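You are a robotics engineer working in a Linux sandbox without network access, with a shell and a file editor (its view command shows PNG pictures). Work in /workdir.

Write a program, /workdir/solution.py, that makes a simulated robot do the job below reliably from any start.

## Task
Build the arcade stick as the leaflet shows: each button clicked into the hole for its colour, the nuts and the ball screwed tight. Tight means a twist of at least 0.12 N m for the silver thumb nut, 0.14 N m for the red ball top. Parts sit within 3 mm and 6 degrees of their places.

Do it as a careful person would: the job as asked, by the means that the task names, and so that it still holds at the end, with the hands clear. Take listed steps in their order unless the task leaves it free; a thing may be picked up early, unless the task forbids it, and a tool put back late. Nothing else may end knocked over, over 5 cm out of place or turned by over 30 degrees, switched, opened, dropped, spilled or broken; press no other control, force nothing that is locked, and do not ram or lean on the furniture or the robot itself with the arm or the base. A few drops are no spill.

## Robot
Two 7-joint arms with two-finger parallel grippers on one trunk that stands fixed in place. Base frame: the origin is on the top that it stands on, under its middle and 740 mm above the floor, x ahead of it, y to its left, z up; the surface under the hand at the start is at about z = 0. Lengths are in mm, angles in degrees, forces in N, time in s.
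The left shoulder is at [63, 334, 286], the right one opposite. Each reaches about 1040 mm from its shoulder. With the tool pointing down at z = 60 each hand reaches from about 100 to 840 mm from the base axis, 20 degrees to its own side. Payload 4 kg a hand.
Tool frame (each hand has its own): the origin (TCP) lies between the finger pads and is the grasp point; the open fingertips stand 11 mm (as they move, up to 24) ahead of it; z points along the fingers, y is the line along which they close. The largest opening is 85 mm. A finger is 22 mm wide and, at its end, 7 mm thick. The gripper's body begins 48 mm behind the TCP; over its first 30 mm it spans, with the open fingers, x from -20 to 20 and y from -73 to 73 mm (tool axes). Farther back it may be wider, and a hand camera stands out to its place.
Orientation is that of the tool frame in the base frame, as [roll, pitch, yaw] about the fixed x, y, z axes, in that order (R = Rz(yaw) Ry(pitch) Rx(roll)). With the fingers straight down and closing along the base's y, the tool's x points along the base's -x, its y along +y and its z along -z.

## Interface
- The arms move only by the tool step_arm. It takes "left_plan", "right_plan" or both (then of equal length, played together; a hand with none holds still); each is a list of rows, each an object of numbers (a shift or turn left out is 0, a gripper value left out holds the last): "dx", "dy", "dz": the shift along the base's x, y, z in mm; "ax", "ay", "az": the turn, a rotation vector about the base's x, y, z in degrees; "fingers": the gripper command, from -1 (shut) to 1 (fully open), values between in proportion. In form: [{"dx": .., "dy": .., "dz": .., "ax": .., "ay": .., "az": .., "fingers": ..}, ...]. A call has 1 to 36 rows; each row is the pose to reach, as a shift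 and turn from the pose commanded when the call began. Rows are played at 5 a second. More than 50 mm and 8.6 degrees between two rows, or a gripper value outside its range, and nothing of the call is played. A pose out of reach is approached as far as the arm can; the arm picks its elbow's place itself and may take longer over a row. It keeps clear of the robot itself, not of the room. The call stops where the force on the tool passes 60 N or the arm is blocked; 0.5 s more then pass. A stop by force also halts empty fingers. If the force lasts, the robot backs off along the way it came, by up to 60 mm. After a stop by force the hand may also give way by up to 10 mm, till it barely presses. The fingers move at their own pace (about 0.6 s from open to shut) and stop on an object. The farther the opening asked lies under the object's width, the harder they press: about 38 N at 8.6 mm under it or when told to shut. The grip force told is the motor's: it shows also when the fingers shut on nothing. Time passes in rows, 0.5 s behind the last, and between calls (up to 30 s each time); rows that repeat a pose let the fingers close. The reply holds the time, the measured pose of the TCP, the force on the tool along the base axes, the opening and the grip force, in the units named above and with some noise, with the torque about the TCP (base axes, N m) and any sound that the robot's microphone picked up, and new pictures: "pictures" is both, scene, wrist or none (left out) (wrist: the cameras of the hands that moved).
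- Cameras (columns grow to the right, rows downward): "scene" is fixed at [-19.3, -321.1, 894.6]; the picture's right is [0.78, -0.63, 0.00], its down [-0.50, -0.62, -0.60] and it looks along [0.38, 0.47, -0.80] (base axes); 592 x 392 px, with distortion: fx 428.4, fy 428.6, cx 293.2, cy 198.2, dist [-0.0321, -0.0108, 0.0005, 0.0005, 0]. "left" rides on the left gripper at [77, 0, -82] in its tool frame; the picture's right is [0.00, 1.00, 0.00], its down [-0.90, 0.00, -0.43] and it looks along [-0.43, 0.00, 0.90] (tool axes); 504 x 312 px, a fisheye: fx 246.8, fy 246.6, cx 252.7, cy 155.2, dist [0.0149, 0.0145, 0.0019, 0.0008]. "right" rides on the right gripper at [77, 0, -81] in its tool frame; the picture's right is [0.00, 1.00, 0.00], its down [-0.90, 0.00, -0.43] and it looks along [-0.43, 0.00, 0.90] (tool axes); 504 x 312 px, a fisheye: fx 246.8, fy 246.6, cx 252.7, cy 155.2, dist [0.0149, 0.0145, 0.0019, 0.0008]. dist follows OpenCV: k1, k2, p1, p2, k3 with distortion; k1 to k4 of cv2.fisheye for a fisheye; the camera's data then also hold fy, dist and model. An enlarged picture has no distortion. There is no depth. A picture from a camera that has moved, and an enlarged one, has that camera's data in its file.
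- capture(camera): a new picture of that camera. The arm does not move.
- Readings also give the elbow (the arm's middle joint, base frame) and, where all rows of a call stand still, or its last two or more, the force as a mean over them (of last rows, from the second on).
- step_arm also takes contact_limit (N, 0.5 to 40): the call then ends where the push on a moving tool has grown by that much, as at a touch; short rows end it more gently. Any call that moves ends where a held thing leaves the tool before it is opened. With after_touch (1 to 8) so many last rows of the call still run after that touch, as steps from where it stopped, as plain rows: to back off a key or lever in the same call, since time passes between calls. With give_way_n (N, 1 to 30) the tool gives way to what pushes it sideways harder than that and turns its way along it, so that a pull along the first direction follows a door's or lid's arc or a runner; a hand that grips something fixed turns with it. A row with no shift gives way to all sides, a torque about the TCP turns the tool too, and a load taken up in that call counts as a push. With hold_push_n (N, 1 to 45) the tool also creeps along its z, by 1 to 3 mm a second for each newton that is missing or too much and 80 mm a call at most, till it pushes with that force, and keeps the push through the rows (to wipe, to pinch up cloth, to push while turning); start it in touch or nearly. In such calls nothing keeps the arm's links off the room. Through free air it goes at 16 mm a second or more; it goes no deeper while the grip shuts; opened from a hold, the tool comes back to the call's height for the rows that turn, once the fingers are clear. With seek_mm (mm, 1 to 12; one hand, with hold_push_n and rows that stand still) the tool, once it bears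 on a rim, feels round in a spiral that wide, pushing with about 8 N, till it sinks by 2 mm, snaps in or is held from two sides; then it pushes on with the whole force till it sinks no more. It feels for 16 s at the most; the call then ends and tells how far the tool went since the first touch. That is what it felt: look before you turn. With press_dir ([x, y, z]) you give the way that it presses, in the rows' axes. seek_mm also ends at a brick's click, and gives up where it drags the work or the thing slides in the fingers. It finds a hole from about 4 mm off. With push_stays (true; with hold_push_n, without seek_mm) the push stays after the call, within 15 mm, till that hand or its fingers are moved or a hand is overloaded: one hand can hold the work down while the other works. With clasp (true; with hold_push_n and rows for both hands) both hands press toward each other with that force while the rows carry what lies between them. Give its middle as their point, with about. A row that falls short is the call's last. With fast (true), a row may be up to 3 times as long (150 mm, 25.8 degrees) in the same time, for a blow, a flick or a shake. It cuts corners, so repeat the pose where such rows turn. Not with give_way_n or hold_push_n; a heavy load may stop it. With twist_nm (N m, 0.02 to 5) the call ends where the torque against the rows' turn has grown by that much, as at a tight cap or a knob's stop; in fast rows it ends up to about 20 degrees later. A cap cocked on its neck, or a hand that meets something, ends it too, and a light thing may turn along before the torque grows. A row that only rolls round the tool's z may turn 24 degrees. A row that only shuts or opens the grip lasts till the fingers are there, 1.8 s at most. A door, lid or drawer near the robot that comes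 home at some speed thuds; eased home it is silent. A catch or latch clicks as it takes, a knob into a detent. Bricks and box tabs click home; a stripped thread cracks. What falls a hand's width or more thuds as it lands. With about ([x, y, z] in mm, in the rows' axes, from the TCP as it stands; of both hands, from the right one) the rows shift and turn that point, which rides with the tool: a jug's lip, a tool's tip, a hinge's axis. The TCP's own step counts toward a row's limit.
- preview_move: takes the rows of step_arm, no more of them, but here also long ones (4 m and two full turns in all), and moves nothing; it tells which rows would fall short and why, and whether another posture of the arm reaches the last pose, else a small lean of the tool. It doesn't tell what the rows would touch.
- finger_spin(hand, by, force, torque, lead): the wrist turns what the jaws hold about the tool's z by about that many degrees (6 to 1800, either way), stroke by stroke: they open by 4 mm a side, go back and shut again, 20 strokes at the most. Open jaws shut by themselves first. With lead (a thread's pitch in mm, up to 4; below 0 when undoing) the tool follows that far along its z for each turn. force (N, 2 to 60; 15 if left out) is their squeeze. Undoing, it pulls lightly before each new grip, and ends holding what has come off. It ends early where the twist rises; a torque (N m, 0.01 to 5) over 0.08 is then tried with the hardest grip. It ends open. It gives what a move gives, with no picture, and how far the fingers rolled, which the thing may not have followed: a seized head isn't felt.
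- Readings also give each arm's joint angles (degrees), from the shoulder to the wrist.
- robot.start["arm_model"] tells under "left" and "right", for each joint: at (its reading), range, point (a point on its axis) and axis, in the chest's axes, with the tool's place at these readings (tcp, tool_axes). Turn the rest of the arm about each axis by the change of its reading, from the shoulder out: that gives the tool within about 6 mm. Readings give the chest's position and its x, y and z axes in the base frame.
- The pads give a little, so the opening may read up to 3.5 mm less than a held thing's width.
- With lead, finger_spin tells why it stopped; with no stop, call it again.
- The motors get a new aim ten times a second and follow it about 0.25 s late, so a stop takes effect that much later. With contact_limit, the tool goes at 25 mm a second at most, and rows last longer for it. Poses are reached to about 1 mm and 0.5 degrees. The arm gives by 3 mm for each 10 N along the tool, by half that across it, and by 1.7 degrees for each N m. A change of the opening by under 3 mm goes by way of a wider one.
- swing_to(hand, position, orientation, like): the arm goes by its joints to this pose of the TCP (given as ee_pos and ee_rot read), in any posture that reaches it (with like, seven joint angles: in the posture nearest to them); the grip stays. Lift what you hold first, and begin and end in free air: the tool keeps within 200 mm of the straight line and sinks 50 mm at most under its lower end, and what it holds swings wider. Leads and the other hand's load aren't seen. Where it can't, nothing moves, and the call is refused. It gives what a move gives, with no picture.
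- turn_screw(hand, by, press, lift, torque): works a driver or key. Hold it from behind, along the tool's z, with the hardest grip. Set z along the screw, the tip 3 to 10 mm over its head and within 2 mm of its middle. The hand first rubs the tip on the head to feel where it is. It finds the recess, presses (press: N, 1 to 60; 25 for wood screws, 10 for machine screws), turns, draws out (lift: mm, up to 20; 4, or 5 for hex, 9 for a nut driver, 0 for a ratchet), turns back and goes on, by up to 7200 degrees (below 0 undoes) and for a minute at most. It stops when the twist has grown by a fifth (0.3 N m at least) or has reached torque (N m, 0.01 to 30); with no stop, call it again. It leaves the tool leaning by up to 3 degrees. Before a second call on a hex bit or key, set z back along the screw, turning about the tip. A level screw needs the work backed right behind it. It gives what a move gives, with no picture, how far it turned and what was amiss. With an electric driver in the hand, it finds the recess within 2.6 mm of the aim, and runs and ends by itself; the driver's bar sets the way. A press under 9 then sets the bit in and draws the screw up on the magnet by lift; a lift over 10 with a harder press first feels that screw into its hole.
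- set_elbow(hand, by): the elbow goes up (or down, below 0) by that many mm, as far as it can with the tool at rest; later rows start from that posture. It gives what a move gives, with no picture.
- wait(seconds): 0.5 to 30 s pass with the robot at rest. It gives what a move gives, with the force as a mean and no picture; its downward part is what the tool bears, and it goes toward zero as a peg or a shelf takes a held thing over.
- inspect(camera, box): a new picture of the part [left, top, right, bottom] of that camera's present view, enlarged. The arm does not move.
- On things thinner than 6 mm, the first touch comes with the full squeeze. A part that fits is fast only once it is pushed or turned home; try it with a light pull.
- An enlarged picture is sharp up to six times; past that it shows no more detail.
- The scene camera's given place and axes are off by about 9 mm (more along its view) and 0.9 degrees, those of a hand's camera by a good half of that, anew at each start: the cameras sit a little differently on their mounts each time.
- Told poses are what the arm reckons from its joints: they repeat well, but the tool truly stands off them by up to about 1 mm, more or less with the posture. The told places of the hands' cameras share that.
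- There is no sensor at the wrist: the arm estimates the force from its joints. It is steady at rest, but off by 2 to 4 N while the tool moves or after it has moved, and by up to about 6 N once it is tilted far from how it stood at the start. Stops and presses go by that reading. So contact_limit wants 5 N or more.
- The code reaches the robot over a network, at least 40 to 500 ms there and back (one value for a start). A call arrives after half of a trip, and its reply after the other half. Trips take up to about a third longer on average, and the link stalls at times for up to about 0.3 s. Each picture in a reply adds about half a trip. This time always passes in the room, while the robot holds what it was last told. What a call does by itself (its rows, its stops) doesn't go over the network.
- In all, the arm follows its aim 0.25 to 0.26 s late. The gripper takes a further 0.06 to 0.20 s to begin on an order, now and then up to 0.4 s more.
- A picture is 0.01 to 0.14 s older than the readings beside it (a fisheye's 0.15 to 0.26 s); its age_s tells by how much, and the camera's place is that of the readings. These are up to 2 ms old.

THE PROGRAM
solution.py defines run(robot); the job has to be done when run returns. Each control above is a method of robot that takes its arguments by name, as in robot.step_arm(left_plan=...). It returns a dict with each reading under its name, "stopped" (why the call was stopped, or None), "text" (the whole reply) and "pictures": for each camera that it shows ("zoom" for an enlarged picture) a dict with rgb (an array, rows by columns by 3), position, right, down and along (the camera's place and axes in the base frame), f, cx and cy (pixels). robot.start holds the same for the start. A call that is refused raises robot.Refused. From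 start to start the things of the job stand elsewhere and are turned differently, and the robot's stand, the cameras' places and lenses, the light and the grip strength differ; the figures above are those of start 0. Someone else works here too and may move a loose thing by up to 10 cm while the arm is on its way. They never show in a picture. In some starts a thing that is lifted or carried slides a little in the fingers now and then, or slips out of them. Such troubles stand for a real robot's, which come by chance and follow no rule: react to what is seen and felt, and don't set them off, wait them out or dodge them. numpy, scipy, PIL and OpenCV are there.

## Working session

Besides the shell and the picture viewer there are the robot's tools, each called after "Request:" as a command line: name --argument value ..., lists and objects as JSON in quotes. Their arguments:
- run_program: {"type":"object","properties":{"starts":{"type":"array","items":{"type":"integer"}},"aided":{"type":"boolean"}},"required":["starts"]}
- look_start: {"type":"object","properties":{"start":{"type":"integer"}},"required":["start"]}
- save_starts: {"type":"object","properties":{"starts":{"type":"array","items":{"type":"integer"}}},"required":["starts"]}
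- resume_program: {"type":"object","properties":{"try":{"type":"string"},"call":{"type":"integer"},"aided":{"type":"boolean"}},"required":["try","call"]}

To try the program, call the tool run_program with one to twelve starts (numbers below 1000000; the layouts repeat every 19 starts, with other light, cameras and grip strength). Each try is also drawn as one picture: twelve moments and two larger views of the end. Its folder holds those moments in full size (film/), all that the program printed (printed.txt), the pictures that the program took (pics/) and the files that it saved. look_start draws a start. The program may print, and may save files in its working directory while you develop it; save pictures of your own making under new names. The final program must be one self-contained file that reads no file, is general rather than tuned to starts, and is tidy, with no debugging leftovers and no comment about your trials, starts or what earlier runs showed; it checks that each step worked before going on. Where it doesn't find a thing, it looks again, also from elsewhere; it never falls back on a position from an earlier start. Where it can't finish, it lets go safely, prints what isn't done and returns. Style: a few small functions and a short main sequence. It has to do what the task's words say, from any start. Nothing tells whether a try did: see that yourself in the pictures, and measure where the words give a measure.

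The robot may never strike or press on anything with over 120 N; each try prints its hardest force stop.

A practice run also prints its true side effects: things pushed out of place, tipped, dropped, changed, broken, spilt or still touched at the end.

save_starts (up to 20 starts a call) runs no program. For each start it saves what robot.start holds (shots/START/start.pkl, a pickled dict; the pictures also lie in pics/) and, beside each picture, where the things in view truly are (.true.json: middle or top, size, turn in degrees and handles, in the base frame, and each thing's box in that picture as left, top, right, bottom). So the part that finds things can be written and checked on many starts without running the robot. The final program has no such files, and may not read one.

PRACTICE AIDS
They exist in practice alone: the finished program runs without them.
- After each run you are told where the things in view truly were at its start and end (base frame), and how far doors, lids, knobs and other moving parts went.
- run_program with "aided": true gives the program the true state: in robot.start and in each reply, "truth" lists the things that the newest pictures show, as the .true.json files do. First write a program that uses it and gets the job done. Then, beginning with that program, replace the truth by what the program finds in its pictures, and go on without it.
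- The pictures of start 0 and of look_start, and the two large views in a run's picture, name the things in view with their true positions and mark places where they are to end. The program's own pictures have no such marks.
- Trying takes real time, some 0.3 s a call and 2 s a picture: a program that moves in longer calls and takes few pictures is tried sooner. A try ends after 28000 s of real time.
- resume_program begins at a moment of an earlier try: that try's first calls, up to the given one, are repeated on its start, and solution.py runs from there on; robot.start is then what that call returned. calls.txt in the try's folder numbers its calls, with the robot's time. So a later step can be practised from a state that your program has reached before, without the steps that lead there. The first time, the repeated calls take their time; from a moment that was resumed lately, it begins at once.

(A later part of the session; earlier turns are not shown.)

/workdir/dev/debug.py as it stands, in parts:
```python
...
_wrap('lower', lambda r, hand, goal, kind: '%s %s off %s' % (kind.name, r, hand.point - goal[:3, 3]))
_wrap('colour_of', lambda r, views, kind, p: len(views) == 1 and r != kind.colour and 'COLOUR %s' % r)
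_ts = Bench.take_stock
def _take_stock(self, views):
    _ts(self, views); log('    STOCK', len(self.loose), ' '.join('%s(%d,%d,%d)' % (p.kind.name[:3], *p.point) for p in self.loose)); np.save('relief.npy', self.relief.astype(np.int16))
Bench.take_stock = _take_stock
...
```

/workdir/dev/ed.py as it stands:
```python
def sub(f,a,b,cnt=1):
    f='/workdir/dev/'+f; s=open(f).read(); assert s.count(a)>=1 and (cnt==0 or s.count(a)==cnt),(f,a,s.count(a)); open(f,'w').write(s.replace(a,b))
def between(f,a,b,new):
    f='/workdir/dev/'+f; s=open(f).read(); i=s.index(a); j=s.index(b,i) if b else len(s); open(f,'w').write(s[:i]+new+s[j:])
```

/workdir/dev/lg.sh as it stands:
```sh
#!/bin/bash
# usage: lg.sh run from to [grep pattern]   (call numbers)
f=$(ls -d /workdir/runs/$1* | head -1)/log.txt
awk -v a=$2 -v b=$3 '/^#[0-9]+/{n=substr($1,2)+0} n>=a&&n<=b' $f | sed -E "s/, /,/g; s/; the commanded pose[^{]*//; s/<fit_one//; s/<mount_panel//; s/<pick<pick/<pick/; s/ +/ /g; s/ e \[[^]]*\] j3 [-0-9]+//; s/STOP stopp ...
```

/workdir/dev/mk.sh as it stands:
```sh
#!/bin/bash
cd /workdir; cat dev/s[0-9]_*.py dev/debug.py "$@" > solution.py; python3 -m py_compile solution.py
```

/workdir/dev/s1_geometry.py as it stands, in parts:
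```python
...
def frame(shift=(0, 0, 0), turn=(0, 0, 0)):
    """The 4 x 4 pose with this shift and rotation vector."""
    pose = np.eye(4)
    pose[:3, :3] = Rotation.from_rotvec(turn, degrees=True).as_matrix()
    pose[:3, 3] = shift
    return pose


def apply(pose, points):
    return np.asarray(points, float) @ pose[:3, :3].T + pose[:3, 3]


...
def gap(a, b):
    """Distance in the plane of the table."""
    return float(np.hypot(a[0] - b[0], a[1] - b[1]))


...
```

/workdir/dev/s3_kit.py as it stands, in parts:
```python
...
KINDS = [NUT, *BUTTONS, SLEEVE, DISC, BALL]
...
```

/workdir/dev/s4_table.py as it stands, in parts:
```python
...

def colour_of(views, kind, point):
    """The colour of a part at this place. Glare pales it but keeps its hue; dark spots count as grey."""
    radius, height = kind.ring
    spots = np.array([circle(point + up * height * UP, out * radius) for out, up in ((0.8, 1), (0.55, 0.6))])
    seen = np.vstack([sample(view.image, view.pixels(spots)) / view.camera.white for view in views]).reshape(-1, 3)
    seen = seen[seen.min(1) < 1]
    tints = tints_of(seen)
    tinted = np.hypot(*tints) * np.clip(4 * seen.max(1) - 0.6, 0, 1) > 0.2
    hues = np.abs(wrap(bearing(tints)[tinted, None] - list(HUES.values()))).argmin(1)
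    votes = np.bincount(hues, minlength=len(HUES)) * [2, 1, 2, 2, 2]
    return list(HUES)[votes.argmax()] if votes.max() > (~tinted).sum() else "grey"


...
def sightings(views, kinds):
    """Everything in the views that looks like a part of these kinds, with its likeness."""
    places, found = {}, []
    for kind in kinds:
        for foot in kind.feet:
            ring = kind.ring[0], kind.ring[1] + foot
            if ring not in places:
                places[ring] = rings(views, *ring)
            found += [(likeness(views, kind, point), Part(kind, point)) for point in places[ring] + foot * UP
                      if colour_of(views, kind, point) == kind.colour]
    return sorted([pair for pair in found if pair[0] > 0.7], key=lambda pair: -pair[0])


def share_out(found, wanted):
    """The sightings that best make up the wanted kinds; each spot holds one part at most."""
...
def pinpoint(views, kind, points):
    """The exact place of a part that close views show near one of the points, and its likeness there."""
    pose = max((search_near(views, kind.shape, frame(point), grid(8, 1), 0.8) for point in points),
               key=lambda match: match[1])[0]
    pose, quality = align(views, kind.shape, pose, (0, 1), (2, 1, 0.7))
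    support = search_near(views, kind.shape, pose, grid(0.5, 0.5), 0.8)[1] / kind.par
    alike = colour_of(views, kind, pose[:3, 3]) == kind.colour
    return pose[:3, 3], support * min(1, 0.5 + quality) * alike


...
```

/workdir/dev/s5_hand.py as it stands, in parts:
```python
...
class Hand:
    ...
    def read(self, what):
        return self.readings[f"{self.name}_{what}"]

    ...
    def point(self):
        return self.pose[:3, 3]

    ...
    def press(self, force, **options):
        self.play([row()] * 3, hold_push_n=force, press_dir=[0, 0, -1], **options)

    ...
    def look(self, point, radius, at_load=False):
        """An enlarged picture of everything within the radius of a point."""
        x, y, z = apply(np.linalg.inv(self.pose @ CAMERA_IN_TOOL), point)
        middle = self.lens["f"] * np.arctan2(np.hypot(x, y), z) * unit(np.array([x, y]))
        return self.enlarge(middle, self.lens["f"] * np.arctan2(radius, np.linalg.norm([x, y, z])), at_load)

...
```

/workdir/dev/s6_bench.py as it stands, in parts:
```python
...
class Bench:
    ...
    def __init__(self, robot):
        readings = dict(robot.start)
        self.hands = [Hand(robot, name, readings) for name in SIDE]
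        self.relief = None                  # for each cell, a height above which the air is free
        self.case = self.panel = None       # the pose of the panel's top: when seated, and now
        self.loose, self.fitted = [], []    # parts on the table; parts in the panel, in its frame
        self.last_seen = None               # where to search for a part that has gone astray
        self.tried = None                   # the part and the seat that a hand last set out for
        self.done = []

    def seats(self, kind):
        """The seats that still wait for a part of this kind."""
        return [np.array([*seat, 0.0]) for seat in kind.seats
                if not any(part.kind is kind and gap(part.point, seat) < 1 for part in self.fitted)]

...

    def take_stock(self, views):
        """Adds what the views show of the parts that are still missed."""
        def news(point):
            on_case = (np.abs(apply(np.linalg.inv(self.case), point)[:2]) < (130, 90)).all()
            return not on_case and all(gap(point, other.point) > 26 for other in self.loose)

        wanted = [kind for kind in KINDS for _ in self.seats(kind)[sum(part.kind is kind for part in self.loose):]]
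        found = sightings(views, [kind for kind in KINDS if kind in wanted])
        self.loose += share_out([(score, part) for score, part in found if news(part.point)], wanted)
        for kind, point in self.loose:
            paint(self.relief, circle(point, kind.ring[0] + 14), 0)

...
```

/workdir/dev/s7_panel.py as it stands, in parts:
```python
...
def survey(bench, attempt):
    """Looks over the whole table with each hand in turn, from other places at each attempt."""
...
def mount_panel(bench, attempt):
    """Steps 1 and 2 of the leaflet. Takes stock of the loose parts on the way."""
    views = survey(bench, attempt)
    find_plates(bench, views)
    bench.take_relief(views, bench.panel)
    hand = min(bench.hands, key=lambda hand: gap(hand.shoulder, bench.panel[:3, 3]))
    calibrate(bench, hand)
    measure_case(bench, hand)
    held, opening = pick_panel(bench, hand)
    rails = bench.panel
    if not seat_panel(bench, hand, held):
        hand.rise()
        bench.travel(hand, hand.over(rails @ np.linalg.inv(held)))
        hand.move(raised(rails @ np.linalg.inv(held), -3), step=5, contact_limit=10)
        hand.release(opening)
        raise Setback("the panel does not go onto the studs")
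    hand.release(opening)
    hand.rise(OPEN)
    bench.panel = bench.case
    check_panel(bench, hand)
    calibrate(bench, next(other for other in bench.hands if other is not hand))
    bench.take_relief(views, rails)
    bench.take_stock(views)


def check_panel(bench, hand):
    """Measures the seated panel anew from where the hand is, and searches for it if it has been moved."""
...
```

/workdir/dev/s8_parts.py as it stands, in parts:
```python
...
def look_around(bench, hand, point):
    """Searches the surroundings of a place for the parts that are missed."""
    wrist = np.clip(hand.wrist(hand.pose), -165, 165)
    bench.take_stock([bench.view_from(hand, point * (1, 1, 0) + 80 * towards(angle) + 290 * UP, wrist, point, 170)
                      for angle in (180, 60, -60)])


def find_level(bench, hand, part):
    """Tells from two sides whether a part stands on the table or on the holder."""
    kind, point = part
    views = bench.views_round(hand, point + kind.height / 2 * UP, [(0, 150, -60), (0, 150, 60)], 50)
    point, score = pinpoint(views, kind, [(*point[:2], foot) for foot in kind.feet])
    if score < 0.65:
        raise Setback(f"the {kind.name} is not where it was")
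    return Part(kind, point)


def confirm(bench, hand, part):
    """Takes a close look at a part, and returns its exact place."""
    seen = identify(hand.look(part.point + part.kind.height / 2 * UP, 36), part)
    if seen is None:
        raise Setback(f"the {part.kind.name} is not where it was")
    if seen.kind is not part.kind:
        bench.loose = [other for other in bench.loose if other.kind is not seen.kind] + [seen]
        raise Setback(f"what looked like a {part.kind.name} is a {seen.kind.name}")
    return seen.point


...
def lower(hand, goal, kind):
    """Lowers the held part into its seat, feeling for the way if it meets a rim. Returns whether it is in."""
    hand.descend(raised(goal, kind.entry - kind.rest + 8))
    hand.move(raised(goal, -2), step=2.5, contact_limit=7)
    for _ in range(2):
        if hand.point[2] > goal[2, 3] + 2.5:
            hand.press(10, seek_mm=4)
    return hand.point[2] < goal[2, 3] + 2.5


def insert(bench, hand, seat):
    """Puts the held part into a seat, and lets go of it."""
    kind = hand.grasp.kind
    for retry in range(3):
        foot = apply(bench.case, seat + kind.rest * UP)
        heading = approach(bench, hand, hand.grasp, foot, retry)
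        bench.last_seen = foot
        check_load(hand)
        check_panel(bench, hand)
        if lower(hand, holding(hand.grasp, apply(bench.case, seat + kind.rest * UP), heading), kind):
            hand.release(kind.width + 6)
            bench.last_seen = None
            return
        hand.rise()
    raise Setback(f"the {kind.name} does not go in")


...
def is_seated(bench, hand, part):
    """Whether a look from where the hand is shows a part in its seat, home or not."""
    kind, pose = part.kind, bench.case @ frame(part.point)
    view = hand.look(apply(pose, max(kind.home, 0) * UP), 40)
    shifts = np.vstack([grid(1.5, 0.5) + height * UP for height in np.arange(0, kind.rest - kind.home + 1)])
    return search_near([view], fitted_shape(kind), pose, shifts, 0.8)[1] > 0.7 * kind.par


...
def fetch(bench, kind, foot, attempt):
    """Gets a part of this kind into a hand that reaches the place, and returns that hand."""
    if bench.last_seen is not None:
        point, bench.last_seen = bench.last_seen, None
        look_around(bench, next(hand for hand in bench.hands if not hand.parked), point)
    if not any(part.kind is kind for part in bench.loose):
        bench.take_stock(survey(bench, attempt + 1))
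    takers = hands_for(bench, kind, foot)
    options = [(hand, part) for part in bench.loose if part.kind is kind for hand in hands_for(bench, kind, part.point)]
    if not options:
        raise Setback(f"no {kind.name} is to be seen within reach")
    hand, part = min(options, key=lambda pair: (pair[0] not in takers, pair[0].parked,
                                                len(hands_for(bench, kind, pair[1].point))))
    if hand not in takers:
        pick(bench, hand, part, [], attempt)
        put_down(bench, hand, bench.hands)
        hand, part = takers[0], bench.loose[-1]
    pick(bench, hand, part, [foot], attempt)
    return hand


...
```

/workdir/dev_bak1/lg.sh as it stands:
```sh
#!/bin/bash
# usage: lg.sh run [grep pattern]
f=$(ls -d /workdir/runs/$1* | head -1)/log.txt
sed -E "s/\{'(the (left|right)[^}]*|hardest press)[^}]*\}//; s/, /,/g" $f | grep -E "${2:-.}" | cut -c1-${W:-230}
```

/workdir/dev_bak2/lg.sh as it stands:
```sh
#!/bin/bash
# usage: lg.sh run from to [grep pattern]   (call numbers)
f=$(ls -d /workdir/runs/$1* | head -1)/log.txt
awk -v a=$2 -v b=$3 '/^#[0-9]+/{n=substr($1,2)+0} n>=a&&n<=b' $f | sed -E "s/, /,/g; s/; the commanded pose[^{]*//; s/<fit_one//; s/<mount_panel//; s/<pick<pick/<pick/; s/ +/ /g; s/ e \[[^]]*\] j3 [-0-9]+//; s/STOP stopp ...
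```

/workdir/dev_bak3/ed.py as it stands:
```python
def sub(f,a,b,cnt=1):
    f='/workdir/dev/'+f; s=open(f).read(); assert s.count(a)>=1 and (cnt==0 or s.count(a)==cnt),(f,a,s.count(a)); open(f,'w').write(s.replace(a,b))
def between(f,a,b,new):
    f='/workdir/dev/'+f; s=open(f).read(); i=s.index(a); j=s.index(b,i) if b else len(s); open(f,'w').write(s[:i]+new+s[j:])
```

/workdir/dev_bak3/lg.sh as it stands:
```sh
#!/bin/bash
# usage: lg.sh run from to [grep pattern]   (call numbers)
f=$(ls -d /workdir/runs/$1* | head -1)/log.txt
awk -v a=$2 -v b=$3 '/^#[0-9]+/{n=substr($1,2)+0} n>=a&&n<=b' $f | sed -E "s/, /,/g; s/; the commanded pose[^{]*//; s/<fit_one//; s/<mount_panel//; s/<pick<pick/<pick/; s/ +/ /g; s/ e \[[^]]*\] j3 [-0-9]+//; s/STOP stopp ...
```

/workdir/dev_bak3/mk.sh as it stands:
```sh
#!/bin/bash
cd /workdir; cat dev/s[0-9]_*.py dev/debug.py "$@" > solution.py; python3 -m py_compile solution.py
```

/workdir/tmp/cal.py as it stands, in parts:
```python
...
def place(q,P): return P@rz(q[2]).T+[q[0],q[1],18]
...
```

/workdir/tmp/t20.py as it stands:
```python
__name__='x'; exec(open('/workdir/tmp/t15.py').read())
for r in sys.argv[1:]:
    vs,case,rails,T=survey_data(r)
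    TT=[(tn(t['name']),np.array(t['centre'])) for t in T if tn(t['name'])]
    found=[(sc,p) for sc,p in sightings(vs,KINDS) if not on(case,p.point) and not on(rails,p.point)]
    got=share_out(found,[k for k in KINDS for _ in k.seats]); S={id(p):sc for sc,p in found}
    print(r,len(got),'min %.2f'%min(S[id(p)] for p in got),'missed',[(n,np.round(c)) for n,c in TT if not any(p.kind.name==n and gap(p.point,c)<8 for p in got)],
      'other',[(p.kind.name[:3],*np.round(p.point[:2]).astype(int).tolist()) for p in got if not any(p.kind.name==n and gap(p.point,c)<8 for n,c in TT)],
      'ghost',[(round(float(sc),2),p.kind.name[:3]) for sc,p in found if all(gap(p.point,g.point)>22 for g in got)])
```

```bash
cd /workdir; python3 - <<'E'
exec(open('dev/ed.py').read())
sub('s4_table.py','''def colour_of(views, kind, point):
    """The colour of a part at this place. Glare pales it but keeps its hue; dark spots count as grey."""''','''def colour_of(views, kind, point, pale):
    """The colour of a part at this place, told by its hue. Spots that are dark, or as pale as this, are grey."""''')
sub('s4_table.py','np.clip(4 * seen.max(1) - 0.6, 0, 1) > 0.2','np.clip(4 * seen.max(1) - 0.6, 0, 1) > pale')
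sub('s4_table.py','colour_of(views, kind, point) == kind.colour','colour_of(views, kind, point, 0.22) == kind.colour')
sub('s4_table.py','colour_of(views, kind, pose[:3, 3]) ==','colour_of(views, kind, pose[:3, 3], 0.4) ==')
sub('debug.py',"lambda r, views, kind, p:","lambda r, views, kind, p, pale:")
between('s6_bench.py','    def take_stock(','        for kind, point in self.loose:\n            paint','''    def take_stock(self, views, panel):
        """Adds the parts that are still missed from views that show the panel at this pose."""
        def credible(score, part):
            on_plate = any((np.abs(apply(np.linalg.inv(pose), part.point)[:2]) < (130, 90)).all()
                           for pose in (self.case, panel))
            doubted = any(kind is part.kind and gap(point, part.point) < 12 for kind, point in self.refuted)
            return (not on_plate and (score > 0.85 or not doubted)
                    and all(gap(part.point, other.point) > 26 for other in self.loose))

        wanted = [kind for kind in KINDS for _ in self.seats(kind)[sum(part.kind is kind for part in self.loose):]]
        found = sightings(views, [kind for kind in KINDS if kind in wanted])
        self.loose += share_out([sighting for sighting in found if credible(*sighting)], wanted)
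''')
sub('s6_bench.py','''        self.last_seen = None               #''','''        self.refuted = []                   # sightings that a close look did not bear out
        self.last_seen = None               #''')
sub('s7_panel.py','bench.take_stock(views)','bench.take_stock(views, rails)')
sub('s8_parts.py','''                      for angle in (180, 60, -60)])''','''                      for angle in (180, 60, -60)], bench.panel)''')
sub('s8_parts.py','bench.take_stock(survey(bench, attempt + 1))','bench.take_stock(survey(bench, attempt + 1), bench.panel)')
sub('s8_parts.py','''    if seen is None:
''','''    if seen is None:
        bench.refuted.append(part)
''')
sub('s8_parts.py','''    if score < 0.65:
''','''    if score < 0.65:
        bench.refuted.append(part)
''')
sub('debug.py','''def _take_stock(self, views):
    _ts(self, views)''','''def _take_stock(self, views, panel):
    _ts(self, views, panel)''')
E
python3 tmp/t20.py 021_start{38,40,44,46,48} | cut -c1-50; for s in 38 39 41 44 46 40 45 48 51; do echo "-- $s"; W=330 dev/lg.sh 021_start$s 0 9999 'press<lower|^ lower' | grep -B2 -E 'lower.*(sleeve|disc|False)|press<lower' | grep -v -E '^--| lower insert<fit (thumb|black|red|yel|gre|blu).* True' | sed -E 's/\[-?1[78][0-9.]+,[^]]*\]//' ; done
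```

```text
021_start38 19 min 0.81 missed [] other [('bla', 1
021_start40 19 min 0.76 missed [] other [('bla', 4
021_start44 19 min 0.75 missed [] other [('bla', 3
021_start46 19 min 0.75 missed [] other [('bla', 4
021_start48 19 min 0.76 missed [] other [('bla', 3
-- 38
#533 press<lower<insert r t 1009.2 [266.1,218.6,84.8]  F [0.4,-2.4,3.2] w 13.7 37.1 j7 -121 STOP it sank and bears again,or is held from two sides{'the right tool went since the first touch': [1.1,-1.7,-43.9]}
 lower insert<fit sleeve True off [ 1.46 -0.76 -0.22]
#561 press<lower<insert r t 1074.4 [262.3,223.0,74.6]  F [2.1,-1.4,0.5] w 37.6 38.1 j7 -149 STOP it sank and bears again,or is held from two sides{'the right tool went since the first touch': [-1.1,-0.8,-24.4]}
 lower insert<fit dust disc True off [-0.28 -0.86 -2. ]
-- 39
#396 press<lower<insert r t 752.9 [314.3,173.6,84.0]  F [1.4,-0.6,-1.3] w 14.1 27.9 j7 89 STOP it sank and bears again,or is held from two sides{'the right tool went since the first touch': [-1.9,-1.1,-43.9]}
 lower insert<fit sleeve True off [-1.56 -1.06 -0. ]
#423 press<lower<insert r t 806.9 [313.6,170.8,76.7]  F [0.8,-1.1,2.1] w 36.9 27.2 j7 -138 STOP it sank and bears again,or is held from two sides{'the right tool went since the first touch': [-2.8,0.5,-21.9]}
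 lower insert<fit dust disc True off [-2.76 1.11 -0.99]
-- 41
#92 press<lower<insert r t 244.8 [375.9,203.1,77.8]  F [0.2,3.2,7.4] w 27.3 31.0 j7 157 {'the right tool went since the first touch': [0.5,-2.6,0.0]}
#478 press<lower<insert l t 1111.4 [306.3,225.0,84.2]  F [-0.2,-2.7,1.3] w 14.1 30.8 j7 -16 STOP it sank and bears again,or is held from two sides{'the left tool went since the first touch': [-1.3,-1.2,-44.0]}
 lower insert<fit sleeve True off [-0.79 -1.09 -0.1 ]
-- 44
#92 press<lower<insert r t 245.9 [335.1,151.7,75.7]  F [0.4,-0.6,8.7] w 27.2 42.9 j7 150 {'the right tool went since the first touch': [0.1,-2.4,0.0]}
-- 46
-- 40
#95 press<lower<insert r t 258.8 [123.6,222.3,81.7]  F [-9.7,2.7,5.9] w 19.6 29.5 j7 -90 {'the right tool went since the first touch': [-0.7,-3.0,-2.6]}
-- 45
#110 press<lower<insert r t 249.7 [129.2,-17.9,83.3]  F [1.2,2.2,2.7] w 19.8 41.3 j7 -30 STOP it sank and bears again,or is held from two sides{'the right tool went since the first touch': [-2.1,-0.4,-5.1]}
#131 press<lower<insert r t 299.5 [343.7,-27.9,81.7]  F [1.8,3.9,8.9] w 19.4 40.8 j7 78 {'the right tool went since the first touch': [-0.3,-5.6,-1.2]}
#159 press<lower<insert r t 341.8 [352.8,111.6,81.6]  F [-1.1,0.8,1.2] w 19.8 41.7 j7 148 STOP it sank and bears again,or is held from two sides{'the right tool went since the first touch': [2.0,-0.1,-5.3]}
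-- 48
#114 press<lower<insert r t 259.9 [297.6,334.8,81.6]  F [2.1,0.1,0.7] w 19.6 24.5 j7 -164 STOP it sank and bears again,or is held from two sides{'the right tool went since the first touch': [0.0,-2.4,-5.5]}
#140 press<lower<insert l t 315.3 [154.0,115.5,82.0]  F [-0.9,0.1,1.9] w 19.2 24.9 j7 -142 STOP it sank and bears again,or is held from two sides{'the left tool went since the first touch': [-2.5,-0.7,-5.2]}
#161 press<lower<insert l t 349.4 [296.9,114.0,82.2]  F [0.2,-2.0,2.4] w 20.0 24.9 j7 -151 STOP it sank and bears again,or is held from two sides{'the left tool went since the first touch': [-1.6,-1.3,-5.1]}
-- 51
#92 press<lower<insert r t 261.9 [201.8,303.2,82.6]  F [-0.4,-1.1,2.7] w 20.0 24.8 j7 -120 STOP it sank and bears again,or is held from two sides{'the right tool went since the first touch': [0.2,-2.3,-5.2]}
#113 press<lower<insert r t 313.9 [339.4,299.8,83.4]  F [-1.6,0.5,1.0] w 19.6 24.9 j7 159 STOP it sank and bears again,or is held from two sides{'the right tool went since the first touch': [-1.3,-2.4,-5.7]}
```

```bash
cd /workdir; W=250 dev/lg.sh 021_start41 88 104; echo; W=250 dev/lg.sh 021_start44 89 96; echo;  W=250 dev/lg.sh 021_start40 92 100; echo; W=250 dev/lg.sh 021_start45 128 137; for s in 38 39 41 44 46; do dev/lg.sh 021_start$s 0 9999 '^ lower.*button' | sed -E 's/.* ([-0-9.]+) ?\]/\1/' | tr '\n' ' '; echo; done
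```

```text
#88 shot 28 check_load<insert<fit
 align check_load<insert [377.1 209.51 125.93 44.44] q0.55 d[0.14 0.33]
#89 shot 29 check_panel<insert<fit
 align check_panel<insert [321.01 144.68 52. -86.15] q0.99 d[0.89 1.32 0.06]
#90 descend<lower<insert r t 224.3 [374.5,205.2,104.0] [-179.8,12.1,-135.5] F [0.4,0.0,0.0] w 27.3 30.9 j7 157 
#91 lower<insert<fit r t 227.2 [375.1,205.3,83.5] [-179.8,12.0,-135.5] F [-0.1,0.5,0.1] w 27.3 31.2 j7 157 STOP touch
#92 press<lower<insert r t 244.8 [375.9,203.1,77.8] [179.9,12.5,-133.3] F [0.2,3.2,7.4] w 27.3 31.0 j7 157 {'the right tool went since the first touch': [0.5,-2.6,0.0]}
 lower insert<fit black button True off [ 1.05 -1.69 -2.46]
#93 grip<release<insert r t 246.2 [375.6,203.2,77.7] [179.9,12.5,-133.3] F [0.1,1.2,0.2] w 32.7 0.1 j7 157 
#94 click<fit<go r t 247.3 [375.1,202.3,94.7] [-180.0,12.1,-133.3] F [-0.4,-0.1,1.1] w 32.7 0.1 j7 157 
#95 grip<click<fit r t 248.5 [375.0,202.4,94.4] [-180.0,12.1,-133.3] F [-0.4,0.1,0.9] w 0.0 25.4 j7 157 
#96 click<fit<go r t 250.3 [375.0,204.6,86.1] [179.9,12.6,-133.2] F [-1.8,-1.8,7.1] w 0.0 20.1 j7 157 {'heard': 'snap'}
#97 press<click<fit r t 251.5 [375.0,204.6,85.9] [179.9,12.7,-133.2] F [-3.9,-6.4,18.1] w 0.0 21.1 j7 157 
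 click fit<go z 0.2
#98 rise<fit<go r t 252.7 [375.1,204.4,90.2] [179.9,12.6,-133.2] F [0.0,1.0,0.5] w 0.0 24.8 j7 157 
#99 rise<fit<go r t 253.9 [375.0,204.1,169.2] [179.9,12.5,-133.3] F [0.3,0.2,0.2] w 0.0 24.8 j7 158 
#100 grip<rise<fit r t 255.3 [375.1,204.4,169.3] [179.9,12.5,-133.3] F [0.5,0.4,0.5] w 85.2 0.1 j7 158 
#101 shot 30 is_seated<fit<go
 search_near is_seated<fit [378.34 208.21 55. -86.15] s0.89
== STEP 101 fit ('black button',array([-20., 62.]))
== PICK black button [153.5 107. 0. ] right 0
#102 swing<travel<approach r t 257.5 [152.8,106.8,170.3] [-179.9,-0.1,-132.0] F [-0.2,0.7,-0.1] w 85.2 0.0 j7 148 
#104 descend<pick r t 262.0 [154.1,107.3,76.7] [-179.9,-0.2,-132.0] F [-1.2,0.6,0.7] w 41.7 0.1 j7 148 

#89 shot 29 check_panel<insert<fit
 align check_panel<insert [272.09 94.72 52. -0. -0. -90.57] q0.88 d[-0.24 0.62 -0.17]
#90 descend<lower<insert r t 225.3 [334.8,154.0,103.2] [180.0,0.0,-149.4] F [0.6,0.0,1.6] w 27.2 42.8 j7 149 
#91 lower<insert<fit r t 228.2 [335.0,154.1,83.8] [180.0,0.0,-149.9] F [-0.7,0.5,-0.1] w 27.2 43.1 j7 148 STOP touch
#92 press<lower<insert r t 245.9 [335.1,151.7,75.7] [179.9,0.3,-145.9] F [0.4,-0.6,8.7] w 27.2 42.9 j7 150 {'the right tool went since the first touch': [0.1,-2.4,0.0]}
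 lower insert<fit black button True off [ 0. -2.64 -4. ]
#93 grip<release<insert r t 247.8 [334.9,151.9,75.7] [179.9,0.2,-145.9] F [0.5,-1.3,0.9] w 33.5 0.0 j7 150 
#94 click<fit<go r t 249.3 [334.5,152.2,95.5] [179.9,0.3,-145.9] F [0.5,-0.4,-1.0] w 33.5 0.0 j7 150 
#95 grip<click<fit r t 250.6 [334.6,152.2,95.4] [-179.8,-0.2,-145.9] F [-0.3,-0.2,-0.7] w 0.0 34.6 j7 150 
#96 click<fit<go r t 252.5 [334.5,153.8,85.3] [-179.8,-0.1,-145.9] F [-1.2,-1.8,5.8] w 0.0 35.1 j7 149 {'heard': 'snap'}

#92 shot 29 check_panel<insert<fit
 align check_panel<insert [232.73 162.01 52. 2.8 ] q0.85 d[ 0.49 0.12 -0.1 ]
#93 descend<lower<insert r t 239.0 [123.7,225.0,98.4] [-180.0,12.1,-21.0] F [1.4,-0.4,0.0] w 20.0 28.9 j7 -89 
#94 lower<insert<fit r t 241.1 [123.9,225.9,88.7] [-180.0,12.0,-21.0] F [1.0,0.2,0.7] w 20.0 28.7 j7 -88 STOP touch
#95 press<lower<insert r t 258.8 [123.6,222.3,81.7] [-179.9,13.1,-24.6] F [-9.7,2.7,5.9] w 19.6 29.5 j7 -90 {'the right tool went since the first touch': [-0.7,-3.0,-2.6]}
 lower insert<fit thumb nut True off [ 0.31 -3.34 -2.1 ]
#96 grip<release<insert r t 260.5 [123.6,222.3,81.6] [-180.0,13.1,-24.6] F [0.9,-0.3,-0.9] w 25.6 0.0 j7 -90 
#97 rise<fit<go r t 261.8 [133.4,218.1,91.3] [179.7,12.2,-25.2] F [0.7,1.1,-0.6] w 25.6 0.0 j7 -90 
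#98 rise<fit<go r t 263.1 [133.3,218.2,170.5] [180.0,12.2,-25.1] F [0.4,-0.2,-0.3] w 25.6 0.0 j7 -93 
#99 grip<rise<fit r t 264.6 [133.3,218.2,170.0] [179.9,12.2,-25.2] F [0.0,-0.2,-0.1] w 85.2 0.0 j7 -93 
#100 shot 30 is_seated<fit<go
 search_near is_seated<fit [116.9 226.01 54. 2.8 ] s0.49
!! SETBACK fit<go the thumb nut is not in its place

#128 shot 37 check_panel<insert<fit
 align check_panel<insert [237.72 48.31 52. -0.27] q1.00 d[ 0.58 -1.79 -0.04]
#129 descend<lower<insert r t 280.0 [344.2,-20.7,97.6] [180.0,12.1,152.0] F [0.3,1.7,0.7] w 19.8 41.0 j7 81 
#130 lower<insert<fit r t 282.0 [344.2,-21.7,87.4] [180.0,12.1,152.0] F [-0.6,1.2,2.3] w 19.8 40.7 j7 80 STOP touch
#131 press<lower<insert r t 299.5 [343.7,-27.9,81.7] [179.7,11.3,149.9] F [1.8,3.9,8.9] w 19.4 40.8 j7 78 {'the right tool went since the first touch': [-0.3,-5.6,-1.2]}
 lower insert<fit thumb nut True off [-0.41 -6.97 -1.79]
#132 grip<release<insert r t 301.1 [343.7,-27.8,81.6] [179.9,11.3,150.0] F [1.0,3.8,0.2] w 25.1 0.0 j7 78 
#133 rise<fit<go r t 302.2 [342.8,-29.2,93.4] [179.8,11.2,150.0] F [1.8,1.9,0.4] w 25.1 0.0 j7 79 
#134 rise<fit<go r t 303.4 [343.0,-29.2,170.1] [-179.9,11.2,150.0] F [1.1,1.6,-0.4] w 25.1 0.1 j7 84 
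#135 grip<rise<fit r t 304.7 [342.0,-29.3,169.6] [-179.9,11.2,150.1] F [1.5,2.1,-1.3] w 85.1 0.1 j7 83 
#136 shot 38 is_seated<fit<go
 search_near is_seated<fit [346.89 -24.7 52. -0.27] s0.23
!! SETBACK fit<go the thumb nut is not in its place
#137 grip<release<free_hands r t 305.6 [342.0,-29.3,169.6] [-179.9,11.2,150.1] F [1.6,1.7,-1.1] w 85.1 0.1 j7 83 
-2.3 -2.9 -1.9 -2. -2.1 -1.8 -2.4 -1.9 -1.8 -2.11 
-2.3 -2.1 -1.8 -2.4 -2. -2. -2.82 -1.5 -1.9 -1.81 -2.2 -1.3 
-2.46 -2. -2.7 -2.1 -1.8 -2.22 -2.1 -2.02 -1.92 -1.9 
-4. -2.5 -2.1 -2. -2.2 -1.79 -1.1 -1.59 -2.52 -2.1 -2.5 
-2.5 -2.6 -1.6 -2.2 -2.2 -1.7 -2.3 -2.41 -1.9 -1.8 
```

```bash
cd /workdir; python3 - <<'E'
exec(open('dev/ed.py').read())
sub('s8_parts.py','''    for _ in range(2):
        if hand.point[2] > goal[2, 3] + 2.5:
            hand.press(10, seek_mm=4)
''','''    for feel in ({}, {"seek_mm": 4}, {"seek_mm": 4}):
        if hand.point[2] > goal[2, 3] + 2.5:
            hand.press(10, **feel)
''')
sub('s8_parts.py','''    kind, pose = part.kind, bench.case @ frame(part.point)
    view = hand.look(apply(pose, max''','''    check_panel(bench, hand)
    kind, pose = part.kind, bench.case @ frame(part.point)
    view = hand.look(apply(pose, max''')
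E
dev/mk.sh
```

```text
(no output)
```

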